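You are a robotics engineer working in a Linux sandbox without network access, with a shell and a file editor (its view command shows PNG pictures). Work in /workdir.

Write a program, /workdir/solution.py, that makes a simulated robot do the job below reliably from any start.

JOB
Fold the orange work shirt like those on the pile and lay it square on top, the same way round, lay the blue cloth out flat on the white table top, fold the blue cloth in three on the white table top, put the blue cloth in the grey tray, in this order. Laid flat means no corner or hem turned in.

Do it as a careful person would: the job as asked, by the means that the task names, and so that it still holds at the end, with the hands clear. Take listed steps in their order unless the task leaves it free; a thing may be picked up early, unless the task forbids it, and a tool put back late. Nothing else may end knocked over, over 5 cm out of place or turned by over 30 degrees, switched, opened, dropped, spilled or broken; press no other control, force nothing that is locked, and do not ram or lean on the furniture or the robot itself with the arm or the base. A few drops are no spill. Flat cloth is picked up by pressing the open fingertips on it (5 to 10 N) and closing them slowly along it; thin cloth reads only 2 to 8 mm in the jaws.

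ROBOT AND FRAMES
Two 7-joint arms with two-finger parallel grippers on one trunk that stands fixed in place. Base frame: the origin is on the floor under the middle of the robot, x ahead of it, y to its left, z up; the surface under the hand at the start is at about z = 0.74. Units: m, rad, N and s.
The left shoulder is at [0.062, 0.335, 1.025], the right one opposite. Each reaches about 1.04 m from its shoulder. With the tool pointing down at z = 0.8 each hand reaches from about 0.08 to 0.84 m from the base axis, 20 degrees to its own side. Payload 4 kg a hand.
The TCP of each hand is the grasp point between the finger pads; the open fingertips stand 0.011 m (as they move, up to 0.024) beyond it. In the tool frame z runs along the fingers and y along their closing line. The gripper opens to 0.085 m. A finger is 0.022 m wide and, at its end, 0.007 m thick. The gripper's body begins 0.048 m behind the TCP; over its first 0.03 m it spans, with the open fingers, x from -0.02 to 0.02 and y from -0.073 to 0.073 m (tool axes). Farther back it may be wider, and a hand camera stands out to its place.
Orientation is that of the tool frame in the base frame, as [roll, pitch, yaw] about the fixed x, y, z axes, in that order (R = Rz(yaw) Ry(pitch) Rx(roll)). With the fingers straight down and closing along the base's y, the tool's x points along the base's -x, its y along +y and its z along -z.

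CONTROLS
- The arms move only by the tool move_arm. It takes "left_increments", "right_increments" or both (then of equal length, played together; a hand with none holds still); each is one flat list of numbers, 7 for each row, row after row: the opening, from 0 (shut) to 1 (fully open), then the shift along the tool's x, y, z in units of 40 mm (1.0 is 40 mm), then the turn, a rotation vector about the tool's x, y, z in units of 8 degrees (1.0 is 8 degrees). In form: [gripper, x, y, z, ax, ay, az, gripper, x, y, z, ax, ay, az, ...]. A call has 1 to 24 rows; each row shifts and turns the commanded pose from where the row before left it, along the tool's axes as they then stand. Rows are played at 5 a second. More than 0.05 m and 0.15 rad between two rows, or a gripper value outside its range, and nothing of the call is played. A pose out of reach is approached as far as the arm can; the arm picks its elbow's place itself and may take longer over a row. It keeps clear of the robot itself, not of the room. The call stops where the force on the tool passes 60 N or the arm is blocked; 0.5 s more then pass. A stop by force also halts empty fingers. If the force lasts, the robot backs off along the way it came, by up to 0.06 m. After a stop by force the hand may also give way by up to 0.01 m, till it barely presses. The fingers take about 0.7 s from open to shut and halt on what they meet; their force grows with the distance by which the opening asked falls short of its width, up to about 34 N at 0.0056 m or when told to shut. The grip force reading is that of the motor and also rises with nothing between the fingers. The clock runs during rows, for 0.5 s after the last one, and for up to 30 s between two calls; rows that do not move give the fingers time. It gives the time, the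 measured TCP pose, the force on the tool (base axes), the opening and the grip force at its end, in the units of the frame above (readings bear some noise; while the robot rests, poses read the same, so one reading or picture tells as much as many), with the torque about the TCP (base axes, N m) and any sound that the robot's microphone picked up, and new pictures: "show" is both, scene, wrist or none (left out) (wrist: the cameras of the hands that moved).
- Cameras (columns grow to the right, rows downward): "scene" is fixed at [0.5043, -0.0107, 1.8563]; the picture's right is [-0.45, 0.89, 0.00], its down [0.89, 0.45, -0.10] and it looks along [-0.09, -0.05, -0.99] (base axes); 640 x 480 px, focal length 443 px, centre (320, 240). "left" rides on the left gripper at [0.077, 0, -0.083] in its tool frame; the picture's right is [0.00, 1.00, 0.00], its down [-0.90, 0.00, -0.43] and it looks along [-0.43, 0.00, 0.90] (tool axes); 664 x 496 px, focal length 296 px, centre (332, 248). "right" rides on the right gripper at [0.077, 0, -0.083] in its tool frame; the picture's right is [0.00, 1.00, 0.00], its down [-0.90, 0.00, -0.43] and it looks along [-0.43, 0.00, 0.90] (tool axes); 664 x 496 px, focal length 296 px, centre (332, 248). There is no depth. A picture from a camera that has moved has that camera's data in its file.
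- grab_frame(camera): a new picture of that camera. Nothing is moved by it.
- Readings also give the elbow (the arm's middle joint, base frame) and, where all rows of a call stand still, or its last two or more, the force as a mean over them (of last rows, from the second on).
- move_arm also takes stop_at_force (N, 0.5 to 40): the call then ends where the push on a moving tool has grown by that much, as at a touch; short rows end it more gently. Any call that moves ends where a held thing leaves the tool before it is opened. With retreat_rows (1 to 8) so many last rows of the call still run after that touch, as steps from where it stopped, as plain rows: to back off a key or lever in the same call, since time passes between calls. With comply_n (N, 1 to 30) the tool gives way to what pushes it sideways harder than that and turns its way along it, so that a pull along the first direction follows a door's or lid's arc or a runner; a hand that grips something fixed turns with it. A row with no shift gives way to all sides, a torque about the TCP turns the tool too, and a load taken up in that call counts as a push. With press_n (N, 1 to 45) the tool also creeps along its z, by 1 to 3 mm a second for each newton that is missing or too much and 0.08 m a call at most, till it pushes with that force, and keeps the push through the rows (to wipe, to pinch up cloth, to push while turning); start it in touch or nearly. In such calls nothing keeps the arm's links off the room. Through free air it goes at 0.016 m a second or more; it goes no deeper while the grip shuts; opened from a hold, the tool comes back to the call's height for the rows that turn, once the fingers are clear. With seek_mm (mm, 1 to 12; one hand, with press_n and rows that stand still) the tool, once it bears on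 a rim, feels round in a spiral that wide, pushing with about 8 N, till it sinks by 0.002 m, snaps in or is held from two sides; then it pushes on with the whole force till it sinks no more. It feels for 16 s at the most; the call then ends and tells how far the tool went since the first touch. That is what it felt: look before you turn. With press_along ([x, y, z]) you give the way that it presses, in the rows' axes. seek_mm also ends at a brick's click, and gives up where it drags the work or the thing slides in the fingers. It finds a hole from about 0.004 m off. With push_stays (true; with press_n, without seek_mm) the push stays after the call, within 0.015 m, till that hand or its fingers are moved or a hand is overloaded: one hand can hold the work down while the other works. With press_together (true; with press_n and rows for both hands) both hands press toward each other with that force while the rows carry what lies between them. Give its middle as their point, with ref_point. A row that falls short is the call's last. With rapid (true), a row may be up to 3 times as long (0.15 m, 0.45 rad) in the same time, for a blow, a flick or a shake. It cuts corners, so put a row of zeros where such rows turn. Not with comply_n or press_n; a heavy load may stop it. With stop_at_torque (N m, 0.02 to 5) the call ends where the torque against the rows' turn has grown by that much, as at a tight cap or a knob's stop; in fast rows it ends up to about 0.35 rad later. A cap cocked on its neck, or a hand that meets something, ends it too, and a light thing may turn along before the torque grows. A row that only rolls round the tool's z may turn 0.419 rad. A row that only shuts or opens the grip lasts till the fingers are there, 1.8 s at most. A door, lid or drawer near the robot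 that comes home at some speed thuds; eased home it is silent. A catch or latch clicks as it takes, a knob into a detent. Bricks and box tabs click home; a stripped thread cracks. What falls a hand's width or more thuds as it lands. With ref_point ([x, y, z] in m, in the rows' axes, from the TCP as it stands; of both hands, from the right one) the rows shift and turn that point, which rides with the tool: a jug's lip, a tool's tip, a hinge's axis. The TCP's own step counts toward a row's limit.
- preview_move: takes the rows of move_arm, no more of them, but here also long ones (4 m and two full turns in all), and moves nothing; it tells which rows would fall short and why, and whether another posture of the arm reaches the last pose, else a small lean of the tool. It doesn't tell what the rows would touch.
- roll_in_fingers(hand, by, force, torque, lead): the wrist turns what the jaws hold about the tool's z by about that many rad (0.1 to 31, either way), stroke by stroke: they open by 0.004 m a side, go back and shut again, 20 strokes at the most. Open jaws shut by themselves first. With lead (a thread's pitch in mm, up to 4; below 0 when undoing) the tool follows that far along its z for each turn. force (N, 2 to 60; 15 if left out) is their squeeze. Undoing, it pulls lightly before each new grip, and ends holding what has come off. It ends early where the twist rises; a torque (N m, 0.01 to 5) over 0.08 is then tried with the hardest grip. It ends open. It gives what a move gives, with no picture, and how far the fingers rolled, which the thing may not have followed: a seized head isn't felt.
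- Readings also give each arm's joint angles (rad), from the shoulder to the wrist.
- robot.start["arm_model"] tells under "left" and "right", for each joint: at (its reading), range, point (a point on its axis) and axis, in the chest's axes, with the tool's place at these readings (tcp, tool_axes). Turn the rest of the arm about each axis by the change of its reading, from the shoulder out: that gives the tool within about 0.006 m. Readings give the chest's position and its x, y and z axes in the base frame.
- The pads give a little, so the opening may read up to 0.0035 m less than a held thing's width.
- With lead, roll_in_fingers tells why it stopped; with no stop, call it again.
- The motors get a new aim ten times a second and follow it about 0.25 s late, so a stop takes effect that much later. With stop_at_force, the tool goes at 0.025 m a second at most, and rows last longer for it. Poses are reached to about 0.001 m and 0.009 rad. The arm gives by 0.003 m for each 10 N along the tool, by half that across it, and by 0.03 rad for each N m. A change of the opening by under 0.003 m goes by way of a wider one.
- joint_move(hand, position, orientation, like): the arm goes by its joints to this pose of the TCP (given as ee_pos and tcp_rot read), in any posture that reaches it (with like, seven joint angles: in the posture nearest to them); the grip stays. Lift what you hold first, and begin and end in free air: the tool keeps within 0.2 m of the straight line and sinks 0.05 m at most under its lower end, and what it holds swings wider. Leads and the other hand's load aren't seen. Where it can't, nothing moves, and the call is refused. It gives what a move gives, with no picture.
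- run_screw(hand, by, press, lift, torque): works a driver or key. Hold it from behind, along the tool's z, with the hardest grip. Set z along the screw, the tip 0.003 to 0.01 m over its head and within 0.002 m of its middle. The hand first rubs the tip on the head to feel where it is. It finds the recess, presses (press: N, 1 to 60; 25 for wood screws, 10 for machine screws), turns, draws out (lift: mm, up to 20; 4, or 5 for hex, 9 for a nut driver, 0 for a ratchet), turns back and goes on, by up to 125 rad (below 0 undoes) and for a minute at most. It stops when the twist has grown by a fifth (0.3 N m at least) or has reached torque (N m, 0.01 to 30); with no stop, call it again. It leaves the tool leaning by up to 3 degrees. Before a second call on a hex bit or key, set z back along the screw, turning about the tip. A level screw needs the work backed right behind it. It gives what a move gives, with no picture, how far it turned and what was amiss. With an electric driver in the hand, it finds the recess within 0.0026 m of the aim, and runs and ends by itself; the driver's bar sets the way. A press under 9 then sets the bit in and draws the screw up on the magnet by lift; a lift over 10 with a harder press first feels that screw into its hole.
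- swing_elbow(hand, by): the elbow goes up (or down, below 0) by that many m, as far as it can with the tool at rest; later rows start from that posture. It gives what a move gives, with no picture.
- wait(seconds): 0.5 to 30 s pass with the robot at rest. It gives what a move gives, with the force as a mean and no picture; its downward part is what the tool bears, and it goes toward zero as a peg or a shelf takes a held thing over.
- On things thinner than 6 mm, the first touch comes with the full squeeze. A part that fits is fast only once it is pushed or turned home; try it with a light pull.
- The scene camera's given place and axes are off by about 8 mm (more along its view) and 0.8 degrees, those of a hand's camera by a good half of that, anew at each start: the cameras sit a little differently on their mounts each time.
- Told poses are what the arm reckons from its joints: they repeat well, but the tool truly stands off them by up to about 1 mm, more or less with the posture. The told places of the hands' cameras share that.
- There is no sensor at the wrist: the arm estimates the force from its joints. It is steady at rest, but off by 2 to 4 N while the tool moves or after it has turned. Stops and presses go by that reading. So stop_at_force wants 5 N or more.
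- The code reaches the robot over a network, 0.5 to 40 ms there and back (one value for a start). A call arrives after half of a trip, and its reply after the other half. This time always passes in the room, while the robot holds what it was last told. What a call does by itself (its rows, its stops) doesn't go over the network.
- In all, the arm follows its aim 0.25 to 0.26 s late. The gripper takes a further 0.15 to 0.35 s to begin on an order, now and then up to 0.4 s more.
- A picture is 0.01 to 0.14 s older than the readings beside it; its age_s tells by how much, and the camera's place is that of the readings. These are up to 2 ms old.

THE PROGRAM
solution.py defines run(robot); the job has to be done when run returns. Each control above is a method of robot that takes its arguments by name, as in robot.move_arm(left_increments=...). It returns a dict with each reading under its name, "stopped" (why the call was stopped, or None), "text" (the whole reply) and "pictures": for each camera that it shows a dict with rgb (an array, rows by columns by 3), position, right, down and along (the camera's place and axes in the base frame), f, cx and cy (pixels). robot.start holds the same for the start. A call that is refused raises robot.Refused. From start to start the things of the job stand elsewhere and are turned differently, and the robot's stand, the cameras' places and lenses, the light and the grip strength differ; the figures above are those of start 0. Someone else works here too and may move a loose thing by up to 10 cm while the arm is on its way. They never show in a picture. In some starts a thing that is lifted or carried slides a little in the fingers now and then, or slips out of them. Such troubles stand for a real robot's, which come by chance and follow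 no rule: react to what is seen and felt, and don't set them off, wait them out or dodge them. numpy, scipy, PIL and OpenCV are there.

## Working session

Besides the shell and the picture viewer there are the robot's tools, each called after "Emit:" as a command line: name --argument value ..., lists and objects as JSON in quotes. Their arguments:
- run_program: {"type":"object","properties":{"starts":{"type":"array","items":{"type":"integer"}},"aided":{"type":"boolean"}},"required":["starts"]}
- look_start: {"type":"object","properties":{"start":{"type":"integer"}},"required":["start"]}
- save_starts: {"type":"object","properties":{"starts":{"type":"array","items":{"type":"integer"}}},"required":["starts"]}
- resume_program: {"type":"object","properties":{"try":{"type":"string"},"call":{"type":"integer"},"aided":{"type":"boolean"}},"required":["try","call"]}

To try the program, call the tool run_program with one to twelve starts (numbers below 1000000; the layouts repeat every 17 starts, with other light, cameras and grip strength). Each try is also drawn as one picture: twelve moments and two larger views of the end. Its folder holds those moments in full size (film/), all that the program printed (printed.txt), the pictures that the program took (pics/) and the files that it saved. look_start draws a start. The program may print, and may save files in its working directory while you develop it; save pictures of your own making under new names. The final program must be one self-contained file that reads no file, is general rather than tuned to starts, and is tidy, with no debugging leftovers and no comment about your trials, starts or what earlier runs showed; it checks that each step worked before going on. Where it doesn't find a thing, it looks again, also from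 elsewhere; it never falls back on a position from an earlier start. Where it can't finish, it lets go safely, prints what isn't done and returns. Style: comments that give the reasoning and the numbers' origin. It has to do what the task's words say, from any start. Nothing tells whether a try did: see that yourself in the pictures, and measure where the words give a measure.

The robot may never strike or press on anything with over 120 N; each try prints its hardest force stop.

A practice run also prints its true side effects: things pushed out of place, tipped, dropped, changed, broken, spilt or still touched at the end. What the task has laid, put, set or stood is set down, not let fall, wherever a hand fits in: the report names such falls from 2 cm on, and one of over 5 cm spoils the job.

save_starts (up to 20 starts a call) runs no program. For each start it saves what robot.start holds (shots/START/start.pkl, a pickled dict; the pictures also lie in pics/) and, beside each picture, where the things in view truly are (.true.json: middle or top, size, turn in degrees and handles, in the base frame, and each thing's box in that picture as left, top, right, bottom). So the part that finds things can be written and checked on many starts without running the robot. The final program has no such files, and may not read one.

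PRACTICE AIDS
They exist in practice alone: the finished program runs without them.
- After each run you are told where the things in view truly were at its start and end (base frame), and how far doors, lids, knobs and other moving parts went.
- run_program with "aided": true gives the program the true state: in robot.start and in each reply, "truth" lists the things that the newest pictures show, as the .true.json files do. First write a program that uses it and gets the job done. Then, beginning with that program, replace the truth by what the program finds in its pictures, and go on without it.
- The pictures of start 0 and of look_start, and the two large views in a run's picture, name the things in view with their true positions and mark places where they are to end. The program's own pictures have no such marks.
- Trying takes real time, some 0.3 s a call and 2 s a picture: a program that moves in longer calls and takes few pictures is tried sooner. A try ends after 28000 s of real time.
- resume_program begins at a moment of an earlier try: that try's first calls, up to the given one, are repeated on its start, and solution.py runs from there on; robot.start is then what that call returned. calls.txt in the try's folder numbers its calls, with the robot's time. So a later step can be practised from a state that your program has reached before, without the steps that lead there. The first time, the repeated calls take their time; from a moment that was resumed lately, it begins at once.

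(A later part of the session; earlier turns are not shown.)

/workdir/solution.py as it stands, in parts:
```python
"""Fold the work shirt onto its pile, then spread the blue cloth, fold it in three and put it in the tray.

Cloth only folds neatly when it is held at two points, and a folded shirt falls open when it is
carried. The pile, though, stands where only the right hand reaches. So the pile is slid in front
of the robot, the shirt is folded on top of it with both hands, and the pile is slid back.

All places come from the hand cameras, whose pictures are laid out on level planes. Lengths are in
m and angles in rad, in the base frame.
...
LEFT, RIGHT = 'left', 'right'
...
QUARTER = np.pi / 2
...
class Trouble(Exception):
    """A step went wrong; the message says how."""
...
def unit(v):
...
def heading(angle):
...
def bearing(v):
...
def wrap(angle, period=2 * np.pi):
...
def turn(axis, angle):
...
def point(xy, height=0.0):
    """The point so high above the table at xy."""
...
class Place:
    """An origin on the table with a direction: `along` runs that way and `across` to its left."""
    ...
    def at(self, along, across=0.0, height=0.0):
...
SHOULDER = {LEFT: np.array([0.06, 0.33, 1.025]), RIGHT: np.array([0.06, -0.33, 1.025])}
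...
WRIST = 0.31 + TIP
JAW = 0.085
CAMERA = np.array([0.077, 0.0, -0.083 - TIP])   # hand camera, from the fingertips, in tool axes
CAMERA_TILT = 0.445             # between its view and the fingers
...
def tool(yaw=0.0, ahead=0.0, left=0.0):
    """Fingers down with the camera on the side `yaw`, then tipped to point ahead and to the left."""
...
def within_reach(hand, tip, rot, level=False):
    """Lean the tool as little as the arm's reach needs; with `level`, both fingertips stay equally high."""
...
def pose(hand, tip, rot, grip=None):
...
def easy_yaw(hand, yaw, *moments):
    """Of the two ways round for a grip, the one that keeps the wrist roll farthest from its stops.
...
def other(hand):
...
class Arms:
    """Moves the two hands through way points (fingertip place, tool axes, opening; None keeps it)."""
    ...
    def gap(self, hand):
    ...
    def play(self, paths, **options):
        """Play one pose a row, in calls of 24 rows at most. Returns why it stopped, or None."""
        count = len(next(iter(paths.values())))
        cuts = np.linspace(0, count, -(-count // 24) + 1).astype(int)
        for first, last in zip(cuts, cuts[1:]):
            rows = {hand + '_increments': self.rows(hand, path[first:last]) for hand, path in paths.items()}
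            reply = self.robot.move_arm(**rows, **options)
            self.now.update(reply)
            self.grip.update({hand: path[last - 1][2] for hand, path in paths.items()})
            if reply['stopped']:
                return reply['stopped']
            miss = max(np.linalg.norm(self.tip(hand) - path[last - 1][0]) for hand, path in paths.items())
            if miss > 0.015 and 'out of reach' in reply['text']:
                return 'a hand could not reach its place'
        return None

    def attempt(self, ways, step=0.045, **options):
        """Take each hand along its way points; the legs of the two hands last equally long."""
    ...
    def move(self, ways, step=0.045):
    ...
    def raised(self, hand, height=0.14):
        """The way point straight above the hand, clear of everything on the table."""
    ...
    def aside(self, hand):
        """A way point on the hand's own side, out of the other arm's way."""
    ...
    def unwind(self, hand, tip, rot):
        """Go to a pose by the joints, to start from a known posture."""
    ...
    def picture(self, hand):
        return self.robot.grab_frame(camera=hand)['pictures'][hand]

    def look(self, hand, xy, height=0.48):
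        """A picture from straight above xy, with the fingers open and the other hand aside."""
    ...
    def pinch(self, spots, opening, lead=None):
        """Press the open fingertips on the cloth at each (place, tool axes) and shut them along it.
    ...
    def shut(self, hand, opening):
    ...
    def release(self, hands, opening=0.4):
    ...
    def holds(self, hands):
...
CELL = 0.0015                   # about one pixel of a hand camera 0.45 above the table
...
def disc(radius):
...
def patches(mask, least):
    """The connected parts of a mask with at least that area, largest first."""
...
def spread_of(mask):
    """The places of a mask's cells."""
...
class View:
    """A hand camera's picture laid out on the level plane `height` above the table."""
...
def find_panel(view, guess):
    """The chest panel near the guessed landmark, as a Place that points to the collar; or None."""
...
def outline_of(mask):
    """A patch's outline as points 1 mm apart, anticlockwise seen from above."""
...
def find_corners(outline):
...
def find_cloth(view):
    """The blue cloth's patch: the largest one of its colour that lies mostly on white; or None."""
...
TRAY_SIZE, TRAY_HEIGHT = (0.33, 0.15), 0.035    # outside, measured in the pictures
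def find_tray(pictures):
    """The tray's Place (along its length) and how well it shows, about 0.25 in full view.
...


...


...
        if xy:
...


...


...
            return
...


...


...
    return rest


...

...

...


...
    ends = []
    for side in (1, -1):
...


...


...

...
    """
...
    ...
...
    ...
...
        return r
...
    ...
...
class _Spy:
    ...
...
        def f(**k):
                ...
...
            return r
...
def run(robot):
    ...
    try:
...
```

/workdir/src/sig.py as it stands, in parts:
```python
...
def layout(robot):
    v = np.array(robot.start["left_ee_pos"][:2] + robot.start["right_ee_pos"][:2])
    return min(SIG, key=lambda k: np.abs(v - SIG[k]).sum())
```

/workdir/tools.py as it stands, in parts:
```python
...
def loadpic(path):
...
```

```bash
cd /workdir && cat > src/m3_shirt.py <<'EOF'
# ---------------------------------------------------------------- the shirt

# The pile, measured in the pictures, in the axes of its landmark.
PILE_HEIGHT = 0.039
PILE_HALF = 0.141               # half its width
PILE_NEAR, PILE_FAR = -0.031, 0.33
PILE_MIDDLE = 0.164             # the middle of its weight, along its length
# Where the pile is worked on: the left hand, fingers down, then just reaches its right edge.
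BENCH_Y = -0.2
HALF_FOLD = -0.045              # the cross fold lies this far below the landmark, as on the pile's shirts
HOLD = 0.2                      # the shirt hangs flat from two points this far from its middle
HANG = 0.36                     # length of the hanging shirt below the fingertips
RIDGE = 0.7                     # a narrower pinch takes only the upper two of four layers on the pile
INSET = 0.036                   # so both fingers of that pinch stand on the pile
GATHER = RIDGE * JAW / 2        # the pinch draws in this much cloth from each side
FLOP = 0.014                    # and, let go, the ridge falls this far beyond the fingers


def orange_things(view):
    """The orange patches that could be shirts, largest first, as the places of their cells."""
    mask = cv2.morphologyEx(view.orange.astype(np.uint8), cv2.MORPH_OPEN, disc(0.003))
    return [spread_of(patch) for patch in patches(mask, 0.012)]


def locate(arms, guess, height, middle, what):
    """Look for a shirt's landmark from above its middle; if it is not there, look around."""
    for shift in ((0, 0), (0.06, -0.1), (0.06, 0.1), (-0.06, 0)):
        near = Place(guess.at(*shift), guess.yaw)
        view = View(arms.look(RIGHT, near.at(middle)), height)
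        place = find_panel(view, near)
        if place is not None and np.abs(near.local(place.origin)).max() > 0.06:
            view = View(arms.look(RIGHT, place.at(middle)), height)
            place = find_panel(view, place)
        if place is not None:
            return place, view
    raise Trouble(what + ' is not to be seen')


def survey(arms):
    """Rough places of the loose shirt and of the pile, from high above the right half of the table."""
    picture = arms.picture(RIGHT)
    for xy in ((0.5, -0.55), (0.5, -0.25), None):
        things = orange_things(View(picture, 0.02))
        if len(things) > 1:
            shirt = things[0]
            pile = max(things[1:], key=lambda cells: np.abs(cells[:, 1].mean() - shirt[:, 1].mean()))
            # Both collars show above the fingers; the landmark lies 0.33 below a collar.
            return [Place((cells[:, 0].max() - 0.33, (cells[:, 1].min() + cells[:, 1].max()) / 2), 0.0)
                    for cells in (shirt, pile)]
        if xy:
            picture = arms.look(RIGHT, xy, 0.55)
    raise Trouble('the shirt and its pile are not both to be seen')


def crosswise(hand, yaw, lean=0.0):
    """A grip that shuts along the shirt. The left hand leans in, as it has to reach far to the right."""
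    return turn(heading(yaw), -0.6 if hand == LEFT else lean) @ tool(yaw - QUARTER)


def take_crosswise(arms, line, half_span, opening):
    """Pinch the shirt at two points of a line across it, once more where a hand gets nothing."""
    hands = {LEFT: half_span, RIGHT: -half_span}
    for _ in range(3):
        spots = {hand: line.at(0, across) for hand, across in hands.items()}
        arms.pinch({hand: (tip, within_reach(hand, tip, crosswise(hand, line.yaw), level=True))
                    for hand, tip in spots.items()}, opening)
        hands = {hand: across for hand, across in hands.items() if not arms.holds([hand])}
        if not hands:
            return
        arms.release(hands, opening)
        opening += 0.15
    raise Trouble('the fingers get no hold of the shirt')


def carry_crosswise(arms, half_span, way, lean=0.0):
    """Take the held line through (Place, along, height) way points."""
    arms.move({hand: [pose(hand, place.at(along, side * half_span, height), crosswise(hand, place.yaw, lean))
                      for place, along, height in way] for hand, side in ((LEFT, 1), (RIGHT, -1))}, step=0.035)
    if not arms.holds([LEFT, RIGHT]):
        raise Trouble('the shirt slipped from the fingers')


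def clear_the_front(arms, shirt, pile):
    """Lift the shirt at its cross fold and set it down behind the lane that the pile will take."""
    line = Place(shirt.at(HALF_FOLD), shirt.yaw)
    take_crosswise(arms, line, HOLD, 0.5)
    rest = Place((pile.at(PILE_FAR)[0] + 0.07, min(line.origin[1], BENCH_Y - 0.03)), 0.0)
    # Up until the hem is off the table; the slack is dropped behind, and the last 0.16 laid flat.
    carry_crosswise(arms, HOLD, [(line, 0.08, 0.2), (rest, 0.16, 0.33)])
    carry_crosswise(arms, HOLD, [(rest, 0.16, 0.17), (rest, 0.03, 0.035), (rest, 0, 0.015)])
    arms.release([LEFT, RIGHT])
    return rest


def push_pile(arms, pile, goal):
    """Slide the pile sideways until its landmark is at the goal, with the two open fingers abreast."""
    side = -np.sign(goal.origin[1] - pile.origin[1])
    start, end = (place.at(PILE_MIDDLE, side * (PILE_HALF + 0.011)) for place in (pile, goal))

    def finger(tip, height, yaw):
        # Fully open, the fingers are 0.012 shorter. The lean keeps the knuckles off a shirt on the pile.
        tip = point(tip, height - 0.012)
        return tip, within_reach(RIGHT, tip, tool(yaw - QUARTER, left=-0.15 * (side > 0)), level=True), 1.0

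    beside = start + side * 0.022 * pile.across
    arms.move({RIGHT: [arms.raised(RIGHT), finger(beside, 0.14, pile.yaw), finger(beside, 0.04, pile.yaw)]})
    # The lowest shirt is 0.02 thick and has to be pushed, or those above slide off it. The fingers
    # start high on it, to pass over any flat cloth that lies next to the pile.
    on_its_way = start + 0.06 * unit(end - start)
    arms.move({RIGHT: [finger(beside, 0.011, pile.yaw), finger(on_its_way, 0.011, pile.yaw)]}, step=0.015)
    arms.move({RIGHT: [finger(on_its_way + 0.03 * unit(end - start), 0.007, pile.yaw), finger(end, 0.007, goal.yaw),
                       finger(end + side * 0.02 * goal.across, 0.02, goal.yaw)]}, step=0.03)


def find_fold_edge(view, guess):
    """The middle of the half-folded shirt's near edge, and its half length."""
    near = [cells for cells in orange_things(view) if np.abs(guess.local(cells)[:, 1]).max() > PILE_HALF + 0.07]
    if not near:
        raise Trouble('the shirt is not where it was set down')
    local = guess.local(np.vstack(near))
    local = local[(np.abs(local[:, 0]) < 0.12) & (np.abs(local[:, 1]) < 0.4)]
    # The middle of that edge is white like the table, but its two ends are orange.
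    ends = []
    for side in (1, -1):
        half = local[side * local[:, 1] > PILE_HALF + 0.03]
        if len(half) < 200:
            raise Trouble('an end of the cross fold is not to be seen')
        edge = np.percentile(half[:, 0], 0.5)
        ends.append(guess.at(edge, side * np.percentile(side * half[half[:, 0] < edge + 0.04, 1], 98)))
    return Place((ends[0] + ends[1]) / 2, bearing(ends[0] - ends[1]) - QUARTER), np.linalg.norm(ends[0] - ends[1]) / 2


def lay_on_pile(arms, edge, pile, across):
    """Let the shirt hang from its cross fold and lay it on the pile, collar first, front up."""
    take_crosswise(arms, Place(edge.at(0.012), edge.yaw), HOLD, 0.55)
    end = Place(pile.at(RELEASE, across), pile.yaw)
    top = PILE_HEIGHT + HANG
    carry_crosswise(arms, HOLD, [(edge, 0.08, 0.2), (edge, 0.08, top + 0.03), (end, HANG, top + 0.03)])
    # Down at 45 degrees the cloth is laid without being dragged. The right hand leans to keep off its shoulder.
    carry_crosswise(arms, HOLD, [(end, HANG, top), (end, HANG - 0.04, top - 0.025),
                                 (end, 0.05, PILE_HEIGHT + 0.05), (end, 0, PILE_HEIGHT + 0.02)], lean=0.6)
    arms.release([LEFT, RIGHT])


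RELEASE = -0.002
FOLD_LINE = (0.0, 0.245)        # the side folds are held near the cross fold and just short of the hem


def fold_side(arms, shirt, pile, side, line, release, shift):
    """Fold one side under (side 1 is the left): lift the fold line until the sleeve hangs free, carry
    it inward over the pile and lay it back down, so that the sleeve ends up beneath the front.

    `line` is the fold line's distance from the shirt's middle, `release` where it is to end from the pile's.
    """
    # Both hands lean so that the left wrist, under the right arm, keeps 0.27 ahead of the shoulders.
    back = -np.arcsin(np.clip((0.33 - shirt.at(FOLD_LINE[0])[0]) / WRIST, 0, 0.5))
    along = dict(zip((LEFT, RIGHT), FOLD_LINE))
    starts = {hand: shirt.at(a, side * line, PILE_HEIGHT) for hand, a in along.items()}
    ends = {hand: pile.at(a + shift, side * release, PILE_HEIGHT) for hand, a in along.items()}
    rot = turn(Z, pile.yaw) @ tool(0, back)
    arms.pinch({hand: (tip, rot) for hand, tip in starts.items()}, RIDGE, lead=RIGHT)
    for hand in along:
        for _ in range(2):
            if arms.gap(hand) < FOUR_LAYERS:
                arms.release([hand], RIDGE + 0.1)
                arms.shut(hand, RIDGE + 0.1)
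    if not arms.holds(along):
        raise Trouble('the fingers get no hold of the shirt')

    # Lifted, the wrists lean apart to let the arms pass each other.
    apart = {LEFT: -0.6 if side > 0 else -0.3, RIGHT: 0.3}

    def way(hand, base, points):
        return [(base[hand] - side * inward * pile.across + height * Z, turn(X, apart[hand] * lean) @ rot, None)
                for inward, height, lean in points]

    sleeve = 0.372 - line - 0.01
    inward = sleeve + 0.01 - (release - side * pile.local(starts[RIGHT])[1])
    arms.move({hand: way(hand, starts, [(0.06, 0.08, 0.6), (inward, sleeve + 0.02, 1)]) for hand in along}, step=0.03)
    held = arms.holds(along)
    arms.move({hand: way(hand, ends, [(sleeve - 0.01, sleeve - 0.02, 1), (0.045, 0.04, 0.5), (0, 0.015, 0.3)])
               for hand in along}, step=0.03)
    arms.release(along, 0.35)
    if not held:
        raise Trouble('the shirt slipped from the fingers')


FOUR_LAYERS = 0.005


def fold_on_pile(arms, edge, pile):
    # The second fold's pinch and pull draw the front this far to the right, and unroll the first by
    # about 0.4 of that. The first fold is placed to allow for it.
    draw = GATHER + INSET - FLOP
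    first_edge = PILE_HALF + 0.4 * draw
    first_line = first_edge - draw + GATHER - FLOP
    lay_on_pile(arms, edge, pile, PILE_HALF - INSET - first_line)
    shirt, view = locate(arms, pile, PILE_HEIGHT + 0.008, 0.14, 'the shirt')
    along, across = pile.local(shirt.origin)
    fold_side(arms, shirt, pile, 1, first_line, first_edge - FLOP, 0.0)
    shirt, view = locate(arms, pile, PILE_HEIGHT + 0.012, 0.14, 'the shirt')
    fold_side(arms, shirt, pile, -1, PILE_HALF + GATHER - FLOP, PILE_HALF - FLOP, 0.0)
    shirt, view = locate(arms, pile, PILE_HEIGHT + 0.016, 0.14, 'the shirt')
    return shirt, view


def do_shirt(arms):
    shirt, pile = survey(arms)
    shirt, _ = locate(arms, shirt, 0.004, 0.08, 'the shirt')
    edge = clear_the_front(arms, shirt, pile)
    home, _ = locate(arms, pile, PILE_HEIGHT, 0.14, 'the pile')
    pile = Place((home.origin[0], BENCH_Y), 0.0)
    push_pile(arms, home, pile)
    pile, view = locate(arms, pile, PILE_HEIGHT, 0.14, 'the pile')
    edge, _ = find_fold_edge(View(arms.picture(RIGHT), 0.008), edge)
    fold_on_pile(arms, edge, pile)
    push_pile(arms, pile, home)
    locate(arms, home, PILE_HEIGHT + 0.016, 0.14, 'the shirt')


EOF
cat > src/m4_cloth.py <<'EOF'
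# ---------------------------------------------------------------- the blue cloth

SIDE = 0.30
NIP = 0.45                      # opening for a pinch at the cloth's hem
NIP_IN, NIP_ALONG = 0.012, 0.02  # its middle lies so far inside the hem and so far from the corner
LET_GO = 0.006                  # fingertips above the table when the cloth is let go


def look_at_cloth(arms, xy):
    """The cloth's patch, seen whole from above; if it is not at xy, look along the table."""
    for spot in (xy, (0.45, 0.25), (0.5, -0.15), (0.7, 0.2), (0.7, -0.2)):
        for _ in range(3):
            view = View(arms.look(LEFT if spot[1] > 0 else RIGHT, (spot[0] - 0.04, spot[1]), 0.45))
            patch = find_cloth(view)
            if patch is None:
                break
            cells = spread_of(patch)
            middle = (cells.min(0) + cells.max(0)) / 2
            if view.seen[cv2.dilate(patch.astype(np.uint8), disc(0.004)) > 0].all() and np.linalg.norm(middle - spot[:2]) < 0.15:
                return patch, view
            spot = middle - (0.03, 0)
    raise Trouble('the blue cloth is not to be seen')


def flat_square(patch):
    """The cloth's middle and direction if it lies flat with all its corners and hems out; else None."""
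    outline = outline_of(patch)
    middle, size, angle = cv2.minAreaRect(outline.astype(np.float32))
    place = Place(middle, wrap(np.radians(angle), QUARTER))
    corners = [corner for corner in find_corners(outline) if corner.doubt < 3]
    if len(corners) == 4 and patch.sum() * CELL ** 2 > 0.92 * SIDE ** 2 and max(size) < 1.08 * SIDE:
        return place
    return None


def nip(corner, hem, beside):
    """Where to pinch a corner to hold it by one of its hems, and the way that hem runs."""
    return corner.tip + NIP_ALONG * hem + NIP_IN * unit(beside - (beside @ hem) * hem), bearing(hem)


def neighbours(outline):
    """Pairs of sure corners with no more than one hem's length of outline between them, best first."""
    corners = [corner for corner in find_corners(outline) if corner.doubt < 2.2]
    pairs = [(a, b) for a, b in zip(corners, corners[1:] + corners[:1])
             if a is not b and (b.index - a.index) % len(outline) * 0.001 < 1.1 * SIDE
             and np.linalg.norm(a.tip - b.tip) > 0.15]
    return sorted(pairs, key=lambda pair: pair[0].doubt + pair[1].doubt)


def lay_out(arms, a, b, middle):
    """Hold two neighbouring corners, let the cloth hang taut between them and draw it out on the table."""
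    nips = [nip(a, a.after, a.before), nip(b, b.before, b.after)]
    # The outline runs from a to b with the cloth on its left. If that is the near side, the cloth
    # is laid away from the robot, so that it leaves the fingers the way it came into them.
    away = 1 if (b.tip - a.tip) @ (Y + 0.3 * X) > 0 else -1
    nips = dict(zip((RIGHT, LEFT), nips[::away]))
    span = SIDE / 2 - NIP_ALONG
    spots, rots = {}, {}
    for hand, side in ((RIGHT, -1), (LEFT, 1)):
        tip, hem = nips[hand]
        by = wrap(-side * QUARTER - hem)
        yaw = easy_yaw(hand, hem, (tip, 0), (middle.at(0, side * span), by))
        spots[hand] = tip, within_reach(hand, tip, tool(yaw), level=True)
        rots[hand] = tool(yaw + by)
    arms.pinch(spots, NIP)
    if not arms.holds(spots):
        arms.release(spots)
        return

    def line(hand, along, half, height):
        return pose(hand, middle.at(away * along, half if hand == LEFT else -half, height), rots[hand])

    hang = SIDE - 0.01
    first = -SIDE / 2 - 0.03
    arms.move({hand: [pose(hand, tip + 0.25 * Z, rot), line(hand, first, span - 0.02, hang + 0.05)]
               for hand, (tip, rot) in spots.items()})
    arms.attempt({hand: [line(hand, first, span, hang + 0.05)] for hand in spots}, step=0.005, stop_at_force=6)
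    span = np.linalg.norm(arms.tip(LEFT) - arms.tip(RIGHT)) / 2 - 0.001
    arms.move({hand: [line(hand, first, span, hang), line(hand, first + 0.05, span, hang - 0.025),
                      line(hand, SIDE / 2 - 0.08, span, 0.04), line(hand, SIDE / 2 - 0.01, span, LET_GO)]
               for hand in spots}, step=0.03)
    arms.release(spots, NIP)


def draw_out(arms, outline, middle):
    """With no two neighbouring corners in sight, drag the cloth by its best corner: that opens it."""
    corners = find_corners(outline)
    if corners:
        corner = min(corners, key=lambda c: c.doubt)
        inward = unit(corner.after + corner.before)
        tip = corner.tip + 0.025 * inward
    else:
        edge = point(outline[np.argmax(np.linalg.norm(outline - outline.mean(0), axis=1))])
        inward = unit(point(outline.mean(0)) - edge)
        tip = edge + 0.02 * inward
    hand = RIGHT if tip[1] < 0.2 else LEFT
    way = -Y if hand == RIGHT else Y
    by = wrap(bearing(-way) - bearing(inward))
    end = middle.origin + 0.19 * way
    yaw = easy_yaw(hand, bearing(inward) + QUARTER, (tip, 0), (end, by))
    arms.move({other(hand): [arms.raised(other(hand)), arms.aside(other(hand))]})
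    arms.pinch({hand: (tip, within_reach(hand, tip, tool(yaw), level=True))}, 0.55)
    if arms.holds([hand]):
        arms.move({hand: [pose(hand, tip + 0.1 * Z, tool(yaw)), pose(hand, end - 0.25 * way + 0.15 * Z, tool(yaw + by)),
                          pose(hand, end - 0.1 * way + 0.03 * Z, tool(yaw + by)), pose(hand, end + LET_GO * Z, tool(yaw + by))]},
                  step=0.035)
    arms.release([hand], NIP)


def spread_cloth(arms, xy, middle):
    for _ in range(5):
        patch, view = look_at_cloth(arms, xy)
        flat = flat_square(patch)
        if flat is not None:
            return flat, patch
        outline = outline_of(patch)
        pairs = neighbours(outline)
        if pairs:
            lay_out(arms, *pairs[0], middle)
        else:
            draw_out(arms, outline, middle)
        xy = middle.origin
    raise Trouble('the cloth would not lie flat')


def fold_third(arms, place, edge, goal, half_span, height):
    """Pinch the hem that lies at `edge` along the place at both its ends and turn it over to `goal`."""
    way = np.sign(goal - edge)
    sides = {LEFT: half_span - NIP_ALONG, RIGHT: NIP_ALONG - half_span}
    spots = {}
    for hand, across in sides.items():
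        tip = place.at(edge + way * NIP_IN, across)
        spots[hand] = tip, within_reach(hand, tip, tool(place.yaw + np.sign(across) * QUARTER), level=True)
    arms.pinch(spots, NIP)
    if not arms.holds(spots):
        arms.release(spots)
        raise Trouble('the fingers get no hold of the cloth')
    reach = abs(goal - edge)
    arc = [(0.12, 0.2), (0.3, 0.36), (0.5, 0.42), (0.75, 0.28), (1 - NIP_IN / reach, height / reach)]
    arms.move({hand: [pose(hand, place.at(edge + way * s * reach, across, h * reach), spots[hand][1]) for s, h in arc]
               for hand, across in sides.items()}, step=0.025)
    arms.release(spots, NIP)


def extent(patch, place):
    local = place.local(spread_of(patch))
    return np.percentile(local, 0.5, axis=0), np.percentile(local, 99.5, axis=0)


def fold_in_three(arms, place, patch):
    low, high = extent(patch, place)
    third = (high[0] - low[0]) / 3
    fold_third(arms, place, high[0], low[0] + third + 0.005, (high[1] - low[1]) / 2, LET_GO + 0.003)
    patch, view = look_at_cloth(arms, place.origin)
    low, high = extent(patch, place)
    place = Place(place.at(0, (low[1] + high[1]) / 2), place.yaw)
    fold_third(arms, place, low[0], high[0] - 0.003, (high[1] - low[1]) / 2, LET_GO + 0.006)
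    patch, view = look_at_cloth(arms, place.origin)
    low, high = extent(patch, place)
    return Place(place.at(*(low + high) / 2), place.yaw + QUARTER), (high[1] - low[1]) / 2


def look_at_tray(arms, guess):
    for shift in ((0, 0), (-0.1, -0.1), (0.1, -0.1), (0, 0.12)):
        xy = guess.origin[:2] + shift
        tray, score = find_tray([arms.look(LEFT, xy - (0.05, 0), 0.45)])
        if score > 0.1 and np.linalg.norm(tray.origin[:2] - xy) > 0.08:
            tray, score = find_tray([arms.look(LEFT, tray.origin[:2] - (0.05, 0), 0.45)])
        if score > 0.1:
            return tray
    raise Trouble('the tray is not to be seen')


def put_in_tray(arms, strip, half_length, tray):
    """Carry the folded cloth level between both hands and set it down along the tray."""
    # The right hand takes the tray's end that it reaches more easily.
    tray = Place(tray.origin, wrap(tray.yaw - 1.05, np.pi) + 1.05)
    by = wrap(tray.yaw - strip.yaw)
    span = half_length - 0.025
    spots, yaws = {}, {}
    for hand, side in ((LEFT, 1), (RIGHT, -1)):
        tip = strip.at(side * span)
        yaws[hand] = easy_yaw(hand, strip.yaw + GRIP_TURN, (tip, 0), (tray.at(side * span), by))
        spots[hand] = tip, within_reach(hand, tip, tool(yaws[hand]), level=True)
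    arms.pinch(spots, 0.55)
    if not arms.holds(spots):
        arms.release(spots)
        raise Trouble('the fingers get no hold of the folded cloth')

    def both(way, step):
        arms.move({hand: [pose(hand, place.at(side * half, 0, height), tool(yaws[hand] + place.yaw - strip.yaw))
                          for place, half, height in way] for hand, side in ((LEFT, 1), (RIGHT, -1))}, step)

    between = [Place(strip.origin + s * (tray.origin - strip.origin), strip.yaw + s * by) for s in (0.25, 0.5, 0.75, 1)]
    both([(strip, span, 0.09)] + [(place, span, 0.1) for place in between], 0.035)
    both([(between[-1], span - 0.003, 0.02)], 0.02)
    arms.release(spots, 0.3)


GRIP_TURN = 0.0


def do_cloth(arms, first_picture):
    patch = find_cloth(View(first_picture))
    xy = spread_of(patch).mean(0) if patch is not None else (0.45, 0.1)
    tray, _ = find_tray([first_picture])
    corners = [tray.at(a * TRAY_SIZE[0] / 2, b * TRAY_SIZE[1] / 2) for a in (1, -1) for b in (1, -1)]
    middle = Place((0.55, np.clip(min(corner[1] for corner in corners) - SIDE / 2 - 0.07, -0.2, -0.05)), 0.0)
    flat, patch = spread_cloth(arms, xy, middle)
    strip, half_length = fold_in_three(arms, flat, patch)
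    tray = look_at_tray(arms, tray)
    put_in_tray(arms, strip, half_length, tray)
    look_at_cloth(arms, tray.origin)


def run(robot):
    arms = Arms(robot)
    rot = tool(0, CAMERA_TILT + 0.2)
    for hand, y in ((LEFT, 0.27), (RIGHT, -0.47)):
        arms.unwind(hand, point((0.42, y), 0.55) - rot @ CAMERA, rot)
    first_picture = arms.picture(LEFT)
    for step in (do_shirt, lambda arms: do_cloth(arms, first_picture)):
        try:
            step(arms)
        except Trouble as trouble:
            print('Not done:', trouble)
            arms.attempt({hand: [(None, None, 0.5), arms.raised(hand)] for hand in SHOULDER})
EOF
cat > src/dev.py <<'EOF'


# ================= development wrapper (not part of the final program)
import json as _json, time as _time, traceback as _tb, functools as _ft
_LOG = []; _A = {}
def log(*a):
    _LOG.append(' '.join(str(x) for x in a)); open('log.txt', 'w').write('\n'.join(_LOG) + '\n')
def _fmt(v):
    if isinstance(v, Place): return f'P({v.origin[0]:.3f},{v.origin[1]:.3f},{np.degrees(v.yaw):.1f})'
    if isinstance(v, Corner): return f'C({v.tip[0]:.3f},{v.tip[1]:.3f},{v.doubt:.1f})'
    if isinstance(v, (Arms, View)): return '.'
    if isinstance(v, dict): return '.' if 'rgb' in v else '{' + ','.join(f'{k[0]}:{_fmt(x)}' for k, x in v.items()) + '}'
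    if isinstance(v, np.ndarray): return '.' if v.size > 4 else str(np.round(v, 3).tolist())
    if isinstance(v, (list, tuple)): return '(' + ','.join(_fmt(x) for x in v[:5]) + ')'
    if isinstance(v, (float, np.floating)): return f'{v:.3f}'
    return str(v)
def _trace(f):
    @_ft.wraps(f)
    def g(*a, **k):
        r = f(*a, **k)
        log(f"[{_A['arms'].now['time']:.0f}s c{_A['calls']}] {f.__name__}", _fmt([x for x in a if not isinstance(x, Arms)]), '->', _fmt(r))
        return r
    return g
def _truth(t):
    out = []
    for x in t or []:
        if x['name'] == 'orange work shirt': out.append(f"SHIRT own{[c[:2] for c in x['own_corners']]} neck{x['neck'][:2]} ext{[c[:2] for c in x['corners']]} top{x['top_z']}")
        if x['name'] == 'blue cloth' and _A.get('cloth'): out.append(f"CLOTH own{x['own_corners']} top{x['top_z']} open{x['lies_open']}")
        if x['name'].startswith('folded'): out.append(f"slab{x['centre'][:2]}{x['yaw']}")
        if x['name'] == 'grey tray' and _A.get('cloth'): out.append(f"tray{x['centre'][:2]}{x['yaw']}")
    return ' '.join(o for o in out if not (_A.get('cloth') and o.startswith(('SHIRT', 'slab')))).replace(', ', ',')
class _Spy:
    def __init__(self, robot): self._r = robot; self.start = robot.start; self.Refused = robot.Refused
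    def __getattr__(self, name):
        def f(**k):
            _A['calls'] += 1
            r = getattr(self._r, name)(**k)
            if name == 'grab_frame':
                p = r['pictures'][k['camera']]; n = _A['pics'] = _A.get('pics', 0) + 1
                cv2.imwrite(f'v{n:02d}.png', p['rgb'][:, :, ::-1])
                _json.dump({a: np.asarray(v).tolist() for a, v in p.items() if a != 'rgb'}, open(f'v{n:02d}.json', 'w'))
                log(f'  v{n:02d}', k['camera'][0], _truth(r.get('truth')))
            elif r.get('stopped') or 'out of reach' in r.get('text', ''):
                log(f"  !c{_A['calls']}", [l[:170] for l in r['text'].split('\n') if 'out of reach' in l or l.startswith('stopped')], np.round(r['left_ee_pos'], 3), np.round(r['right_ee_pos'], 3))
            return r
        return f
_init = Arms.__init__
def _init2(self, robot): _init(self, robot); _A['arms'] = self
Arms.__init__ = _init2
_shut = Arms.shut
def _shut2(self, hand, opening):
    t = self.now['time']; _shut(self, hand, opening)
    log(f"  pinch {hand[0]} {opening:.2f} at {np.round(self.tip(hand), 3).tolist()} gap {self.gap(hand) * 1000:.1f} {self.now['time'] - t:.1f}s")
Arms.shut = _shut2
for _n in TRACED if 'TRACED' in globals() else ('survey locate clear_the_front push_pile find_fold_edge lay_on_pile fold_side flat_square neighbours lay_out draw_out fold_third extent find_tray put_in_tray').split():
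    if _n in globals(): globals()[_n] = _trace(globals()[_n])
_do_cloth = do_cloth
def do_cloth(*a):
    _A['cloth'] = True
    return _do_cloth(*a)
_run = run
def run(robot):
    _A['calls'] = 0; t0 = _time.time()
    if 'variant' in globals(): variant(robot)
    try:
        (globals().get('experiment') or _run)(_Spy(robot))
    except Exception:
        log(_tb.format_exc()); print('CRASH', _tb.format_exc()[-300:])
    log('real', round(_time.time() - t0))
EOF
cat > src/v1.py <<'EOF'
def variant(robot):
    k = layout(robot)
    v = {0: dict(), 1: dict(NIP=0.6, NIP_IN=0.02, GRIP_TURN=QUARTER), 3: dict(NIP=0.35, NIP_IN=0.008), 2: dict(NIP=0.5, NIP_IN=0.008, RIDGE=0.75), 15: dict(NIP=0.45, NIP_IN=0.025)}.get(k, {})
    globals().update(v); log(k, v)
EOF
cat > build.sh <<'EOF'
#!/bin/bash
# build.sh [variant file]: development build; build.sh final: the program alone
cd /workdir
if [ "$1" = final ]; then cat src/m[1-9]_*.py > solution.py; else cat src/m[1-9]_*.py src/sig.py $1 src/dev.py > solution.py; fi
python -c "import ast;ast.parse(open('/workdir/solution.py').read())"
EOF
chmod +x build.sh; ./build.sh src/v1.py
cat > t_fake.py <<'EOF'
# dry run with a kinematic stand-in, to catch plain coding errors
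from tools import *
import sys
from scipy.spatial.transform import Rotation
g={}; exec(open('solution.py').read(),g)
class R:
    class Refused(Exception): pass
    def __init__(s): s.start=start(0); s.now={k:v for k,v in s.start.items() if k!='pictures'}
    def move_arm(s,**k):
        for h in ('left','right'):
            if h+'_increments' in k:
                p=np.array(s.now[h+'_ee_pos']); M=Rotation.from_euler('xyz',s.now[h+'_tcp_rot']).as_matrix()
                rows=np.array(k[h+'_increments']).reshape(-1,7); assert len(rows)<=24
                for r in rows: p=p+M@r[1:4]*.04; M=M@Rotation.from_rotvec(r[4:]*np.radians(8)).as_matrix()
                s.now[h+'_ee_pos']=p.tolist(); s.now[h+'_tcp_rot']=Rotation.from_matrix(M).as_euler('xyz').tolist(); s.now[h+'_opening']=max(.006,rows[-1,0]*.085)
        s.now['time']+=.5+.2*len(rows); s.now['text']=''; return dict(s.now)
    def joint_move(s,hand,position,orientation,like): s.now[hand+'_ee_pos']=position; s.now[hand+'_tcp_rot']=orientation; return dict(s.now)
    def grab_frame(s,camera): return {'pictures':{camera:s.start['pictures']['left']}}
os.chdir('tmp'); g['_A']['calls']=0
P=g['Place']; a=g['Arms'](g['_Spy'](R())); pile=P((.283,-.2),.03)
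for h,y in (('left',.27),('right',-.47)): a.unwind(h,np.array([.4,y,1.1]),g['tool'](0,.6))
g['clear_the_front'](a,P((.645,-.35),0),P((.283,-.79),0)); g['push_pile'](a,P((.283,-.79),0),pile)
print(g['find_fold_edge'](g['View'](loadpic('../runs/009_start0/pushed.png'),.008),P((.68,-.35),0)) if 0 else '')
for s,x,y in ((15,.73,-.23),(2,.63,-.25),(0,.68,-.35),(13,.63,-.35)):
    try: g['find_fold_edge'](g['View'](loadpic(f'../runs/009_start{s}/pushed.png'),.008),P((x,y),0))
    except Exception as e: print(s,e)
g['lay_on_pile'](a,P((.67,-.35),0),pile,-.02); a.look('right',(.4,-.2)); g['fold_side'](a,pile,pile,1,.13,.15,0); a.look('right',(.4,-.2)); g['fold_side'](a,pile,pile,-1,.15,.13,0)
v=g['View'](start(6)['pictures']['left']); patch=g['find_cloth'](v); o=g['outline_of'](patch); g['flat_square'](patch); pr=g['neighbours'](o); mid=P((.55,-.15),0)
g['lay_out'](a,*pr[0],mid); g['draw_out'](a,o,mid); g['fold_third'](a,mid,.15,-.05,.15,.01); g['extent'](patch,mid); g['put_in_tray'](a,P((.55,-.15),1.57),.15,P((.7,.3),0))
print(open('log.txt').read())
EOF
python t_fake.py
```

```text
  pinch l 0.50 at [0.6, -0.15, 0.75] gap 6.0 2.1s
  pinch r 0.50 at [0.6, -0.55, 0.744] gap 6.0 2.1s
[15s c8] clear_the_front (P(0.645,-0.350,0.0),P(0.283,-0.790,0.0)) -> P(0.683,-0.350,0.0)
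[25s c11] push_pile (P(0.283,-0.790,0.0),P(0.283,-0.200,1.7)) -> None
[25s c11] find_fold_edge (.,P(0.730,-0.230,0.0)) -> (P(0.713,-0.235,-0.9),0.242)
[25s c11] find_fold_edge (.,P(0.630,-0.250,0.0)) -> (P(0.615,-0.249,-0.9),0.243)
[25s c11] find_fold_edge (.,P(0.680,-0.350,0.0)) -> (P(0.611,-0.331,10.5),0.277)
[25s c11] find_fold_edge (.,P(0.630,-0.350,0.0)) -> (P(0.567,-0.332,11.6),0.276)
  pinch l 0.55 at [0.682, -0.15, 0.75] gap 6.0 2.1s
  pinch r 0.55 at [0.682, -0.55, 0.744] gap 6.0 2.1s
[42s c17] lay_on_pile (P(0.670,-0.350,0.0),P(0.283,-0.200,1.7),-0.020) -> None
  v01 r 
  pinch l 0.70 at [0.279, -0.07, 0.785] gap 6.0 2.1s
  pinch r 0.70 at [0.524, -0.063, 0.785] gap 6.0 2.1s
[61s c25] fold_side (P(0.283,-0.200,1.7),P(0.283,-0.200,1.7),1,0.130,0.150) -> None
  v02 r 
  pinch l 0.70 at [0.287, -0.35, 0.785] gap 6.0 2.1s
  pinch r 0.70 at [0.532, -0.343, 0.785] gap 6.0 2.1s
[80s c33] fold_side (P(0.283,-0.200,1.7),P(0.283,-0.200,1.7),-1,0.150,0.130) -> None
[80s c33] flat_square (.) -> None
[80s c33] neighbours (.) -> ((C(0.398,-0.066,1.4),C(0.550,0.036,1.0)))
  pinch r 0.45 at [0.416, -0.051, 0.744] gap 6.0 2.1s
  pinch l 0.45 at [0.527, 0.03, 0.744] gap 6.0 2.1s
[100s c40] lay_out (C(0.398,-0.066,1.4),C(0.550,0.036,1.0),P(0.550,-0.150,0.0)) -> None
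  pinch r 0.55 at [0.525, 0.037, 0.744] gap 6.0 2.1s
[114s c45] draw_out (.,P(0.550,-0.150,0.0)) -> None
  pinch l 0.45 at [0.688, -0.02, 0.744] gap 6.0 2.1s
  pinch r 0.45 at [0.688, -0.28, 0.744] gap 6.0 2.1s
[126s c50] fold_third (P(0.550,-0.150,0.0),0.150,-0.050,0.150,0.010) -> None
[126s c50] extent (.,P(0.550,-0.150,0.0)) -> ([-0.202, 0.09],[-0.011, 0.303])
  pinch l 0.55 at [0.55, -0.025, 0.744] gap 6.0 2.1s
  pinch r 0.55 at [0.55, -0.275, 0.744] gap 6.0 2.1s
[144s c57] put_in_tray (P(0.550,-0.150,90.0),0.150,P(0.700,0.300,0.0)) -> None
```

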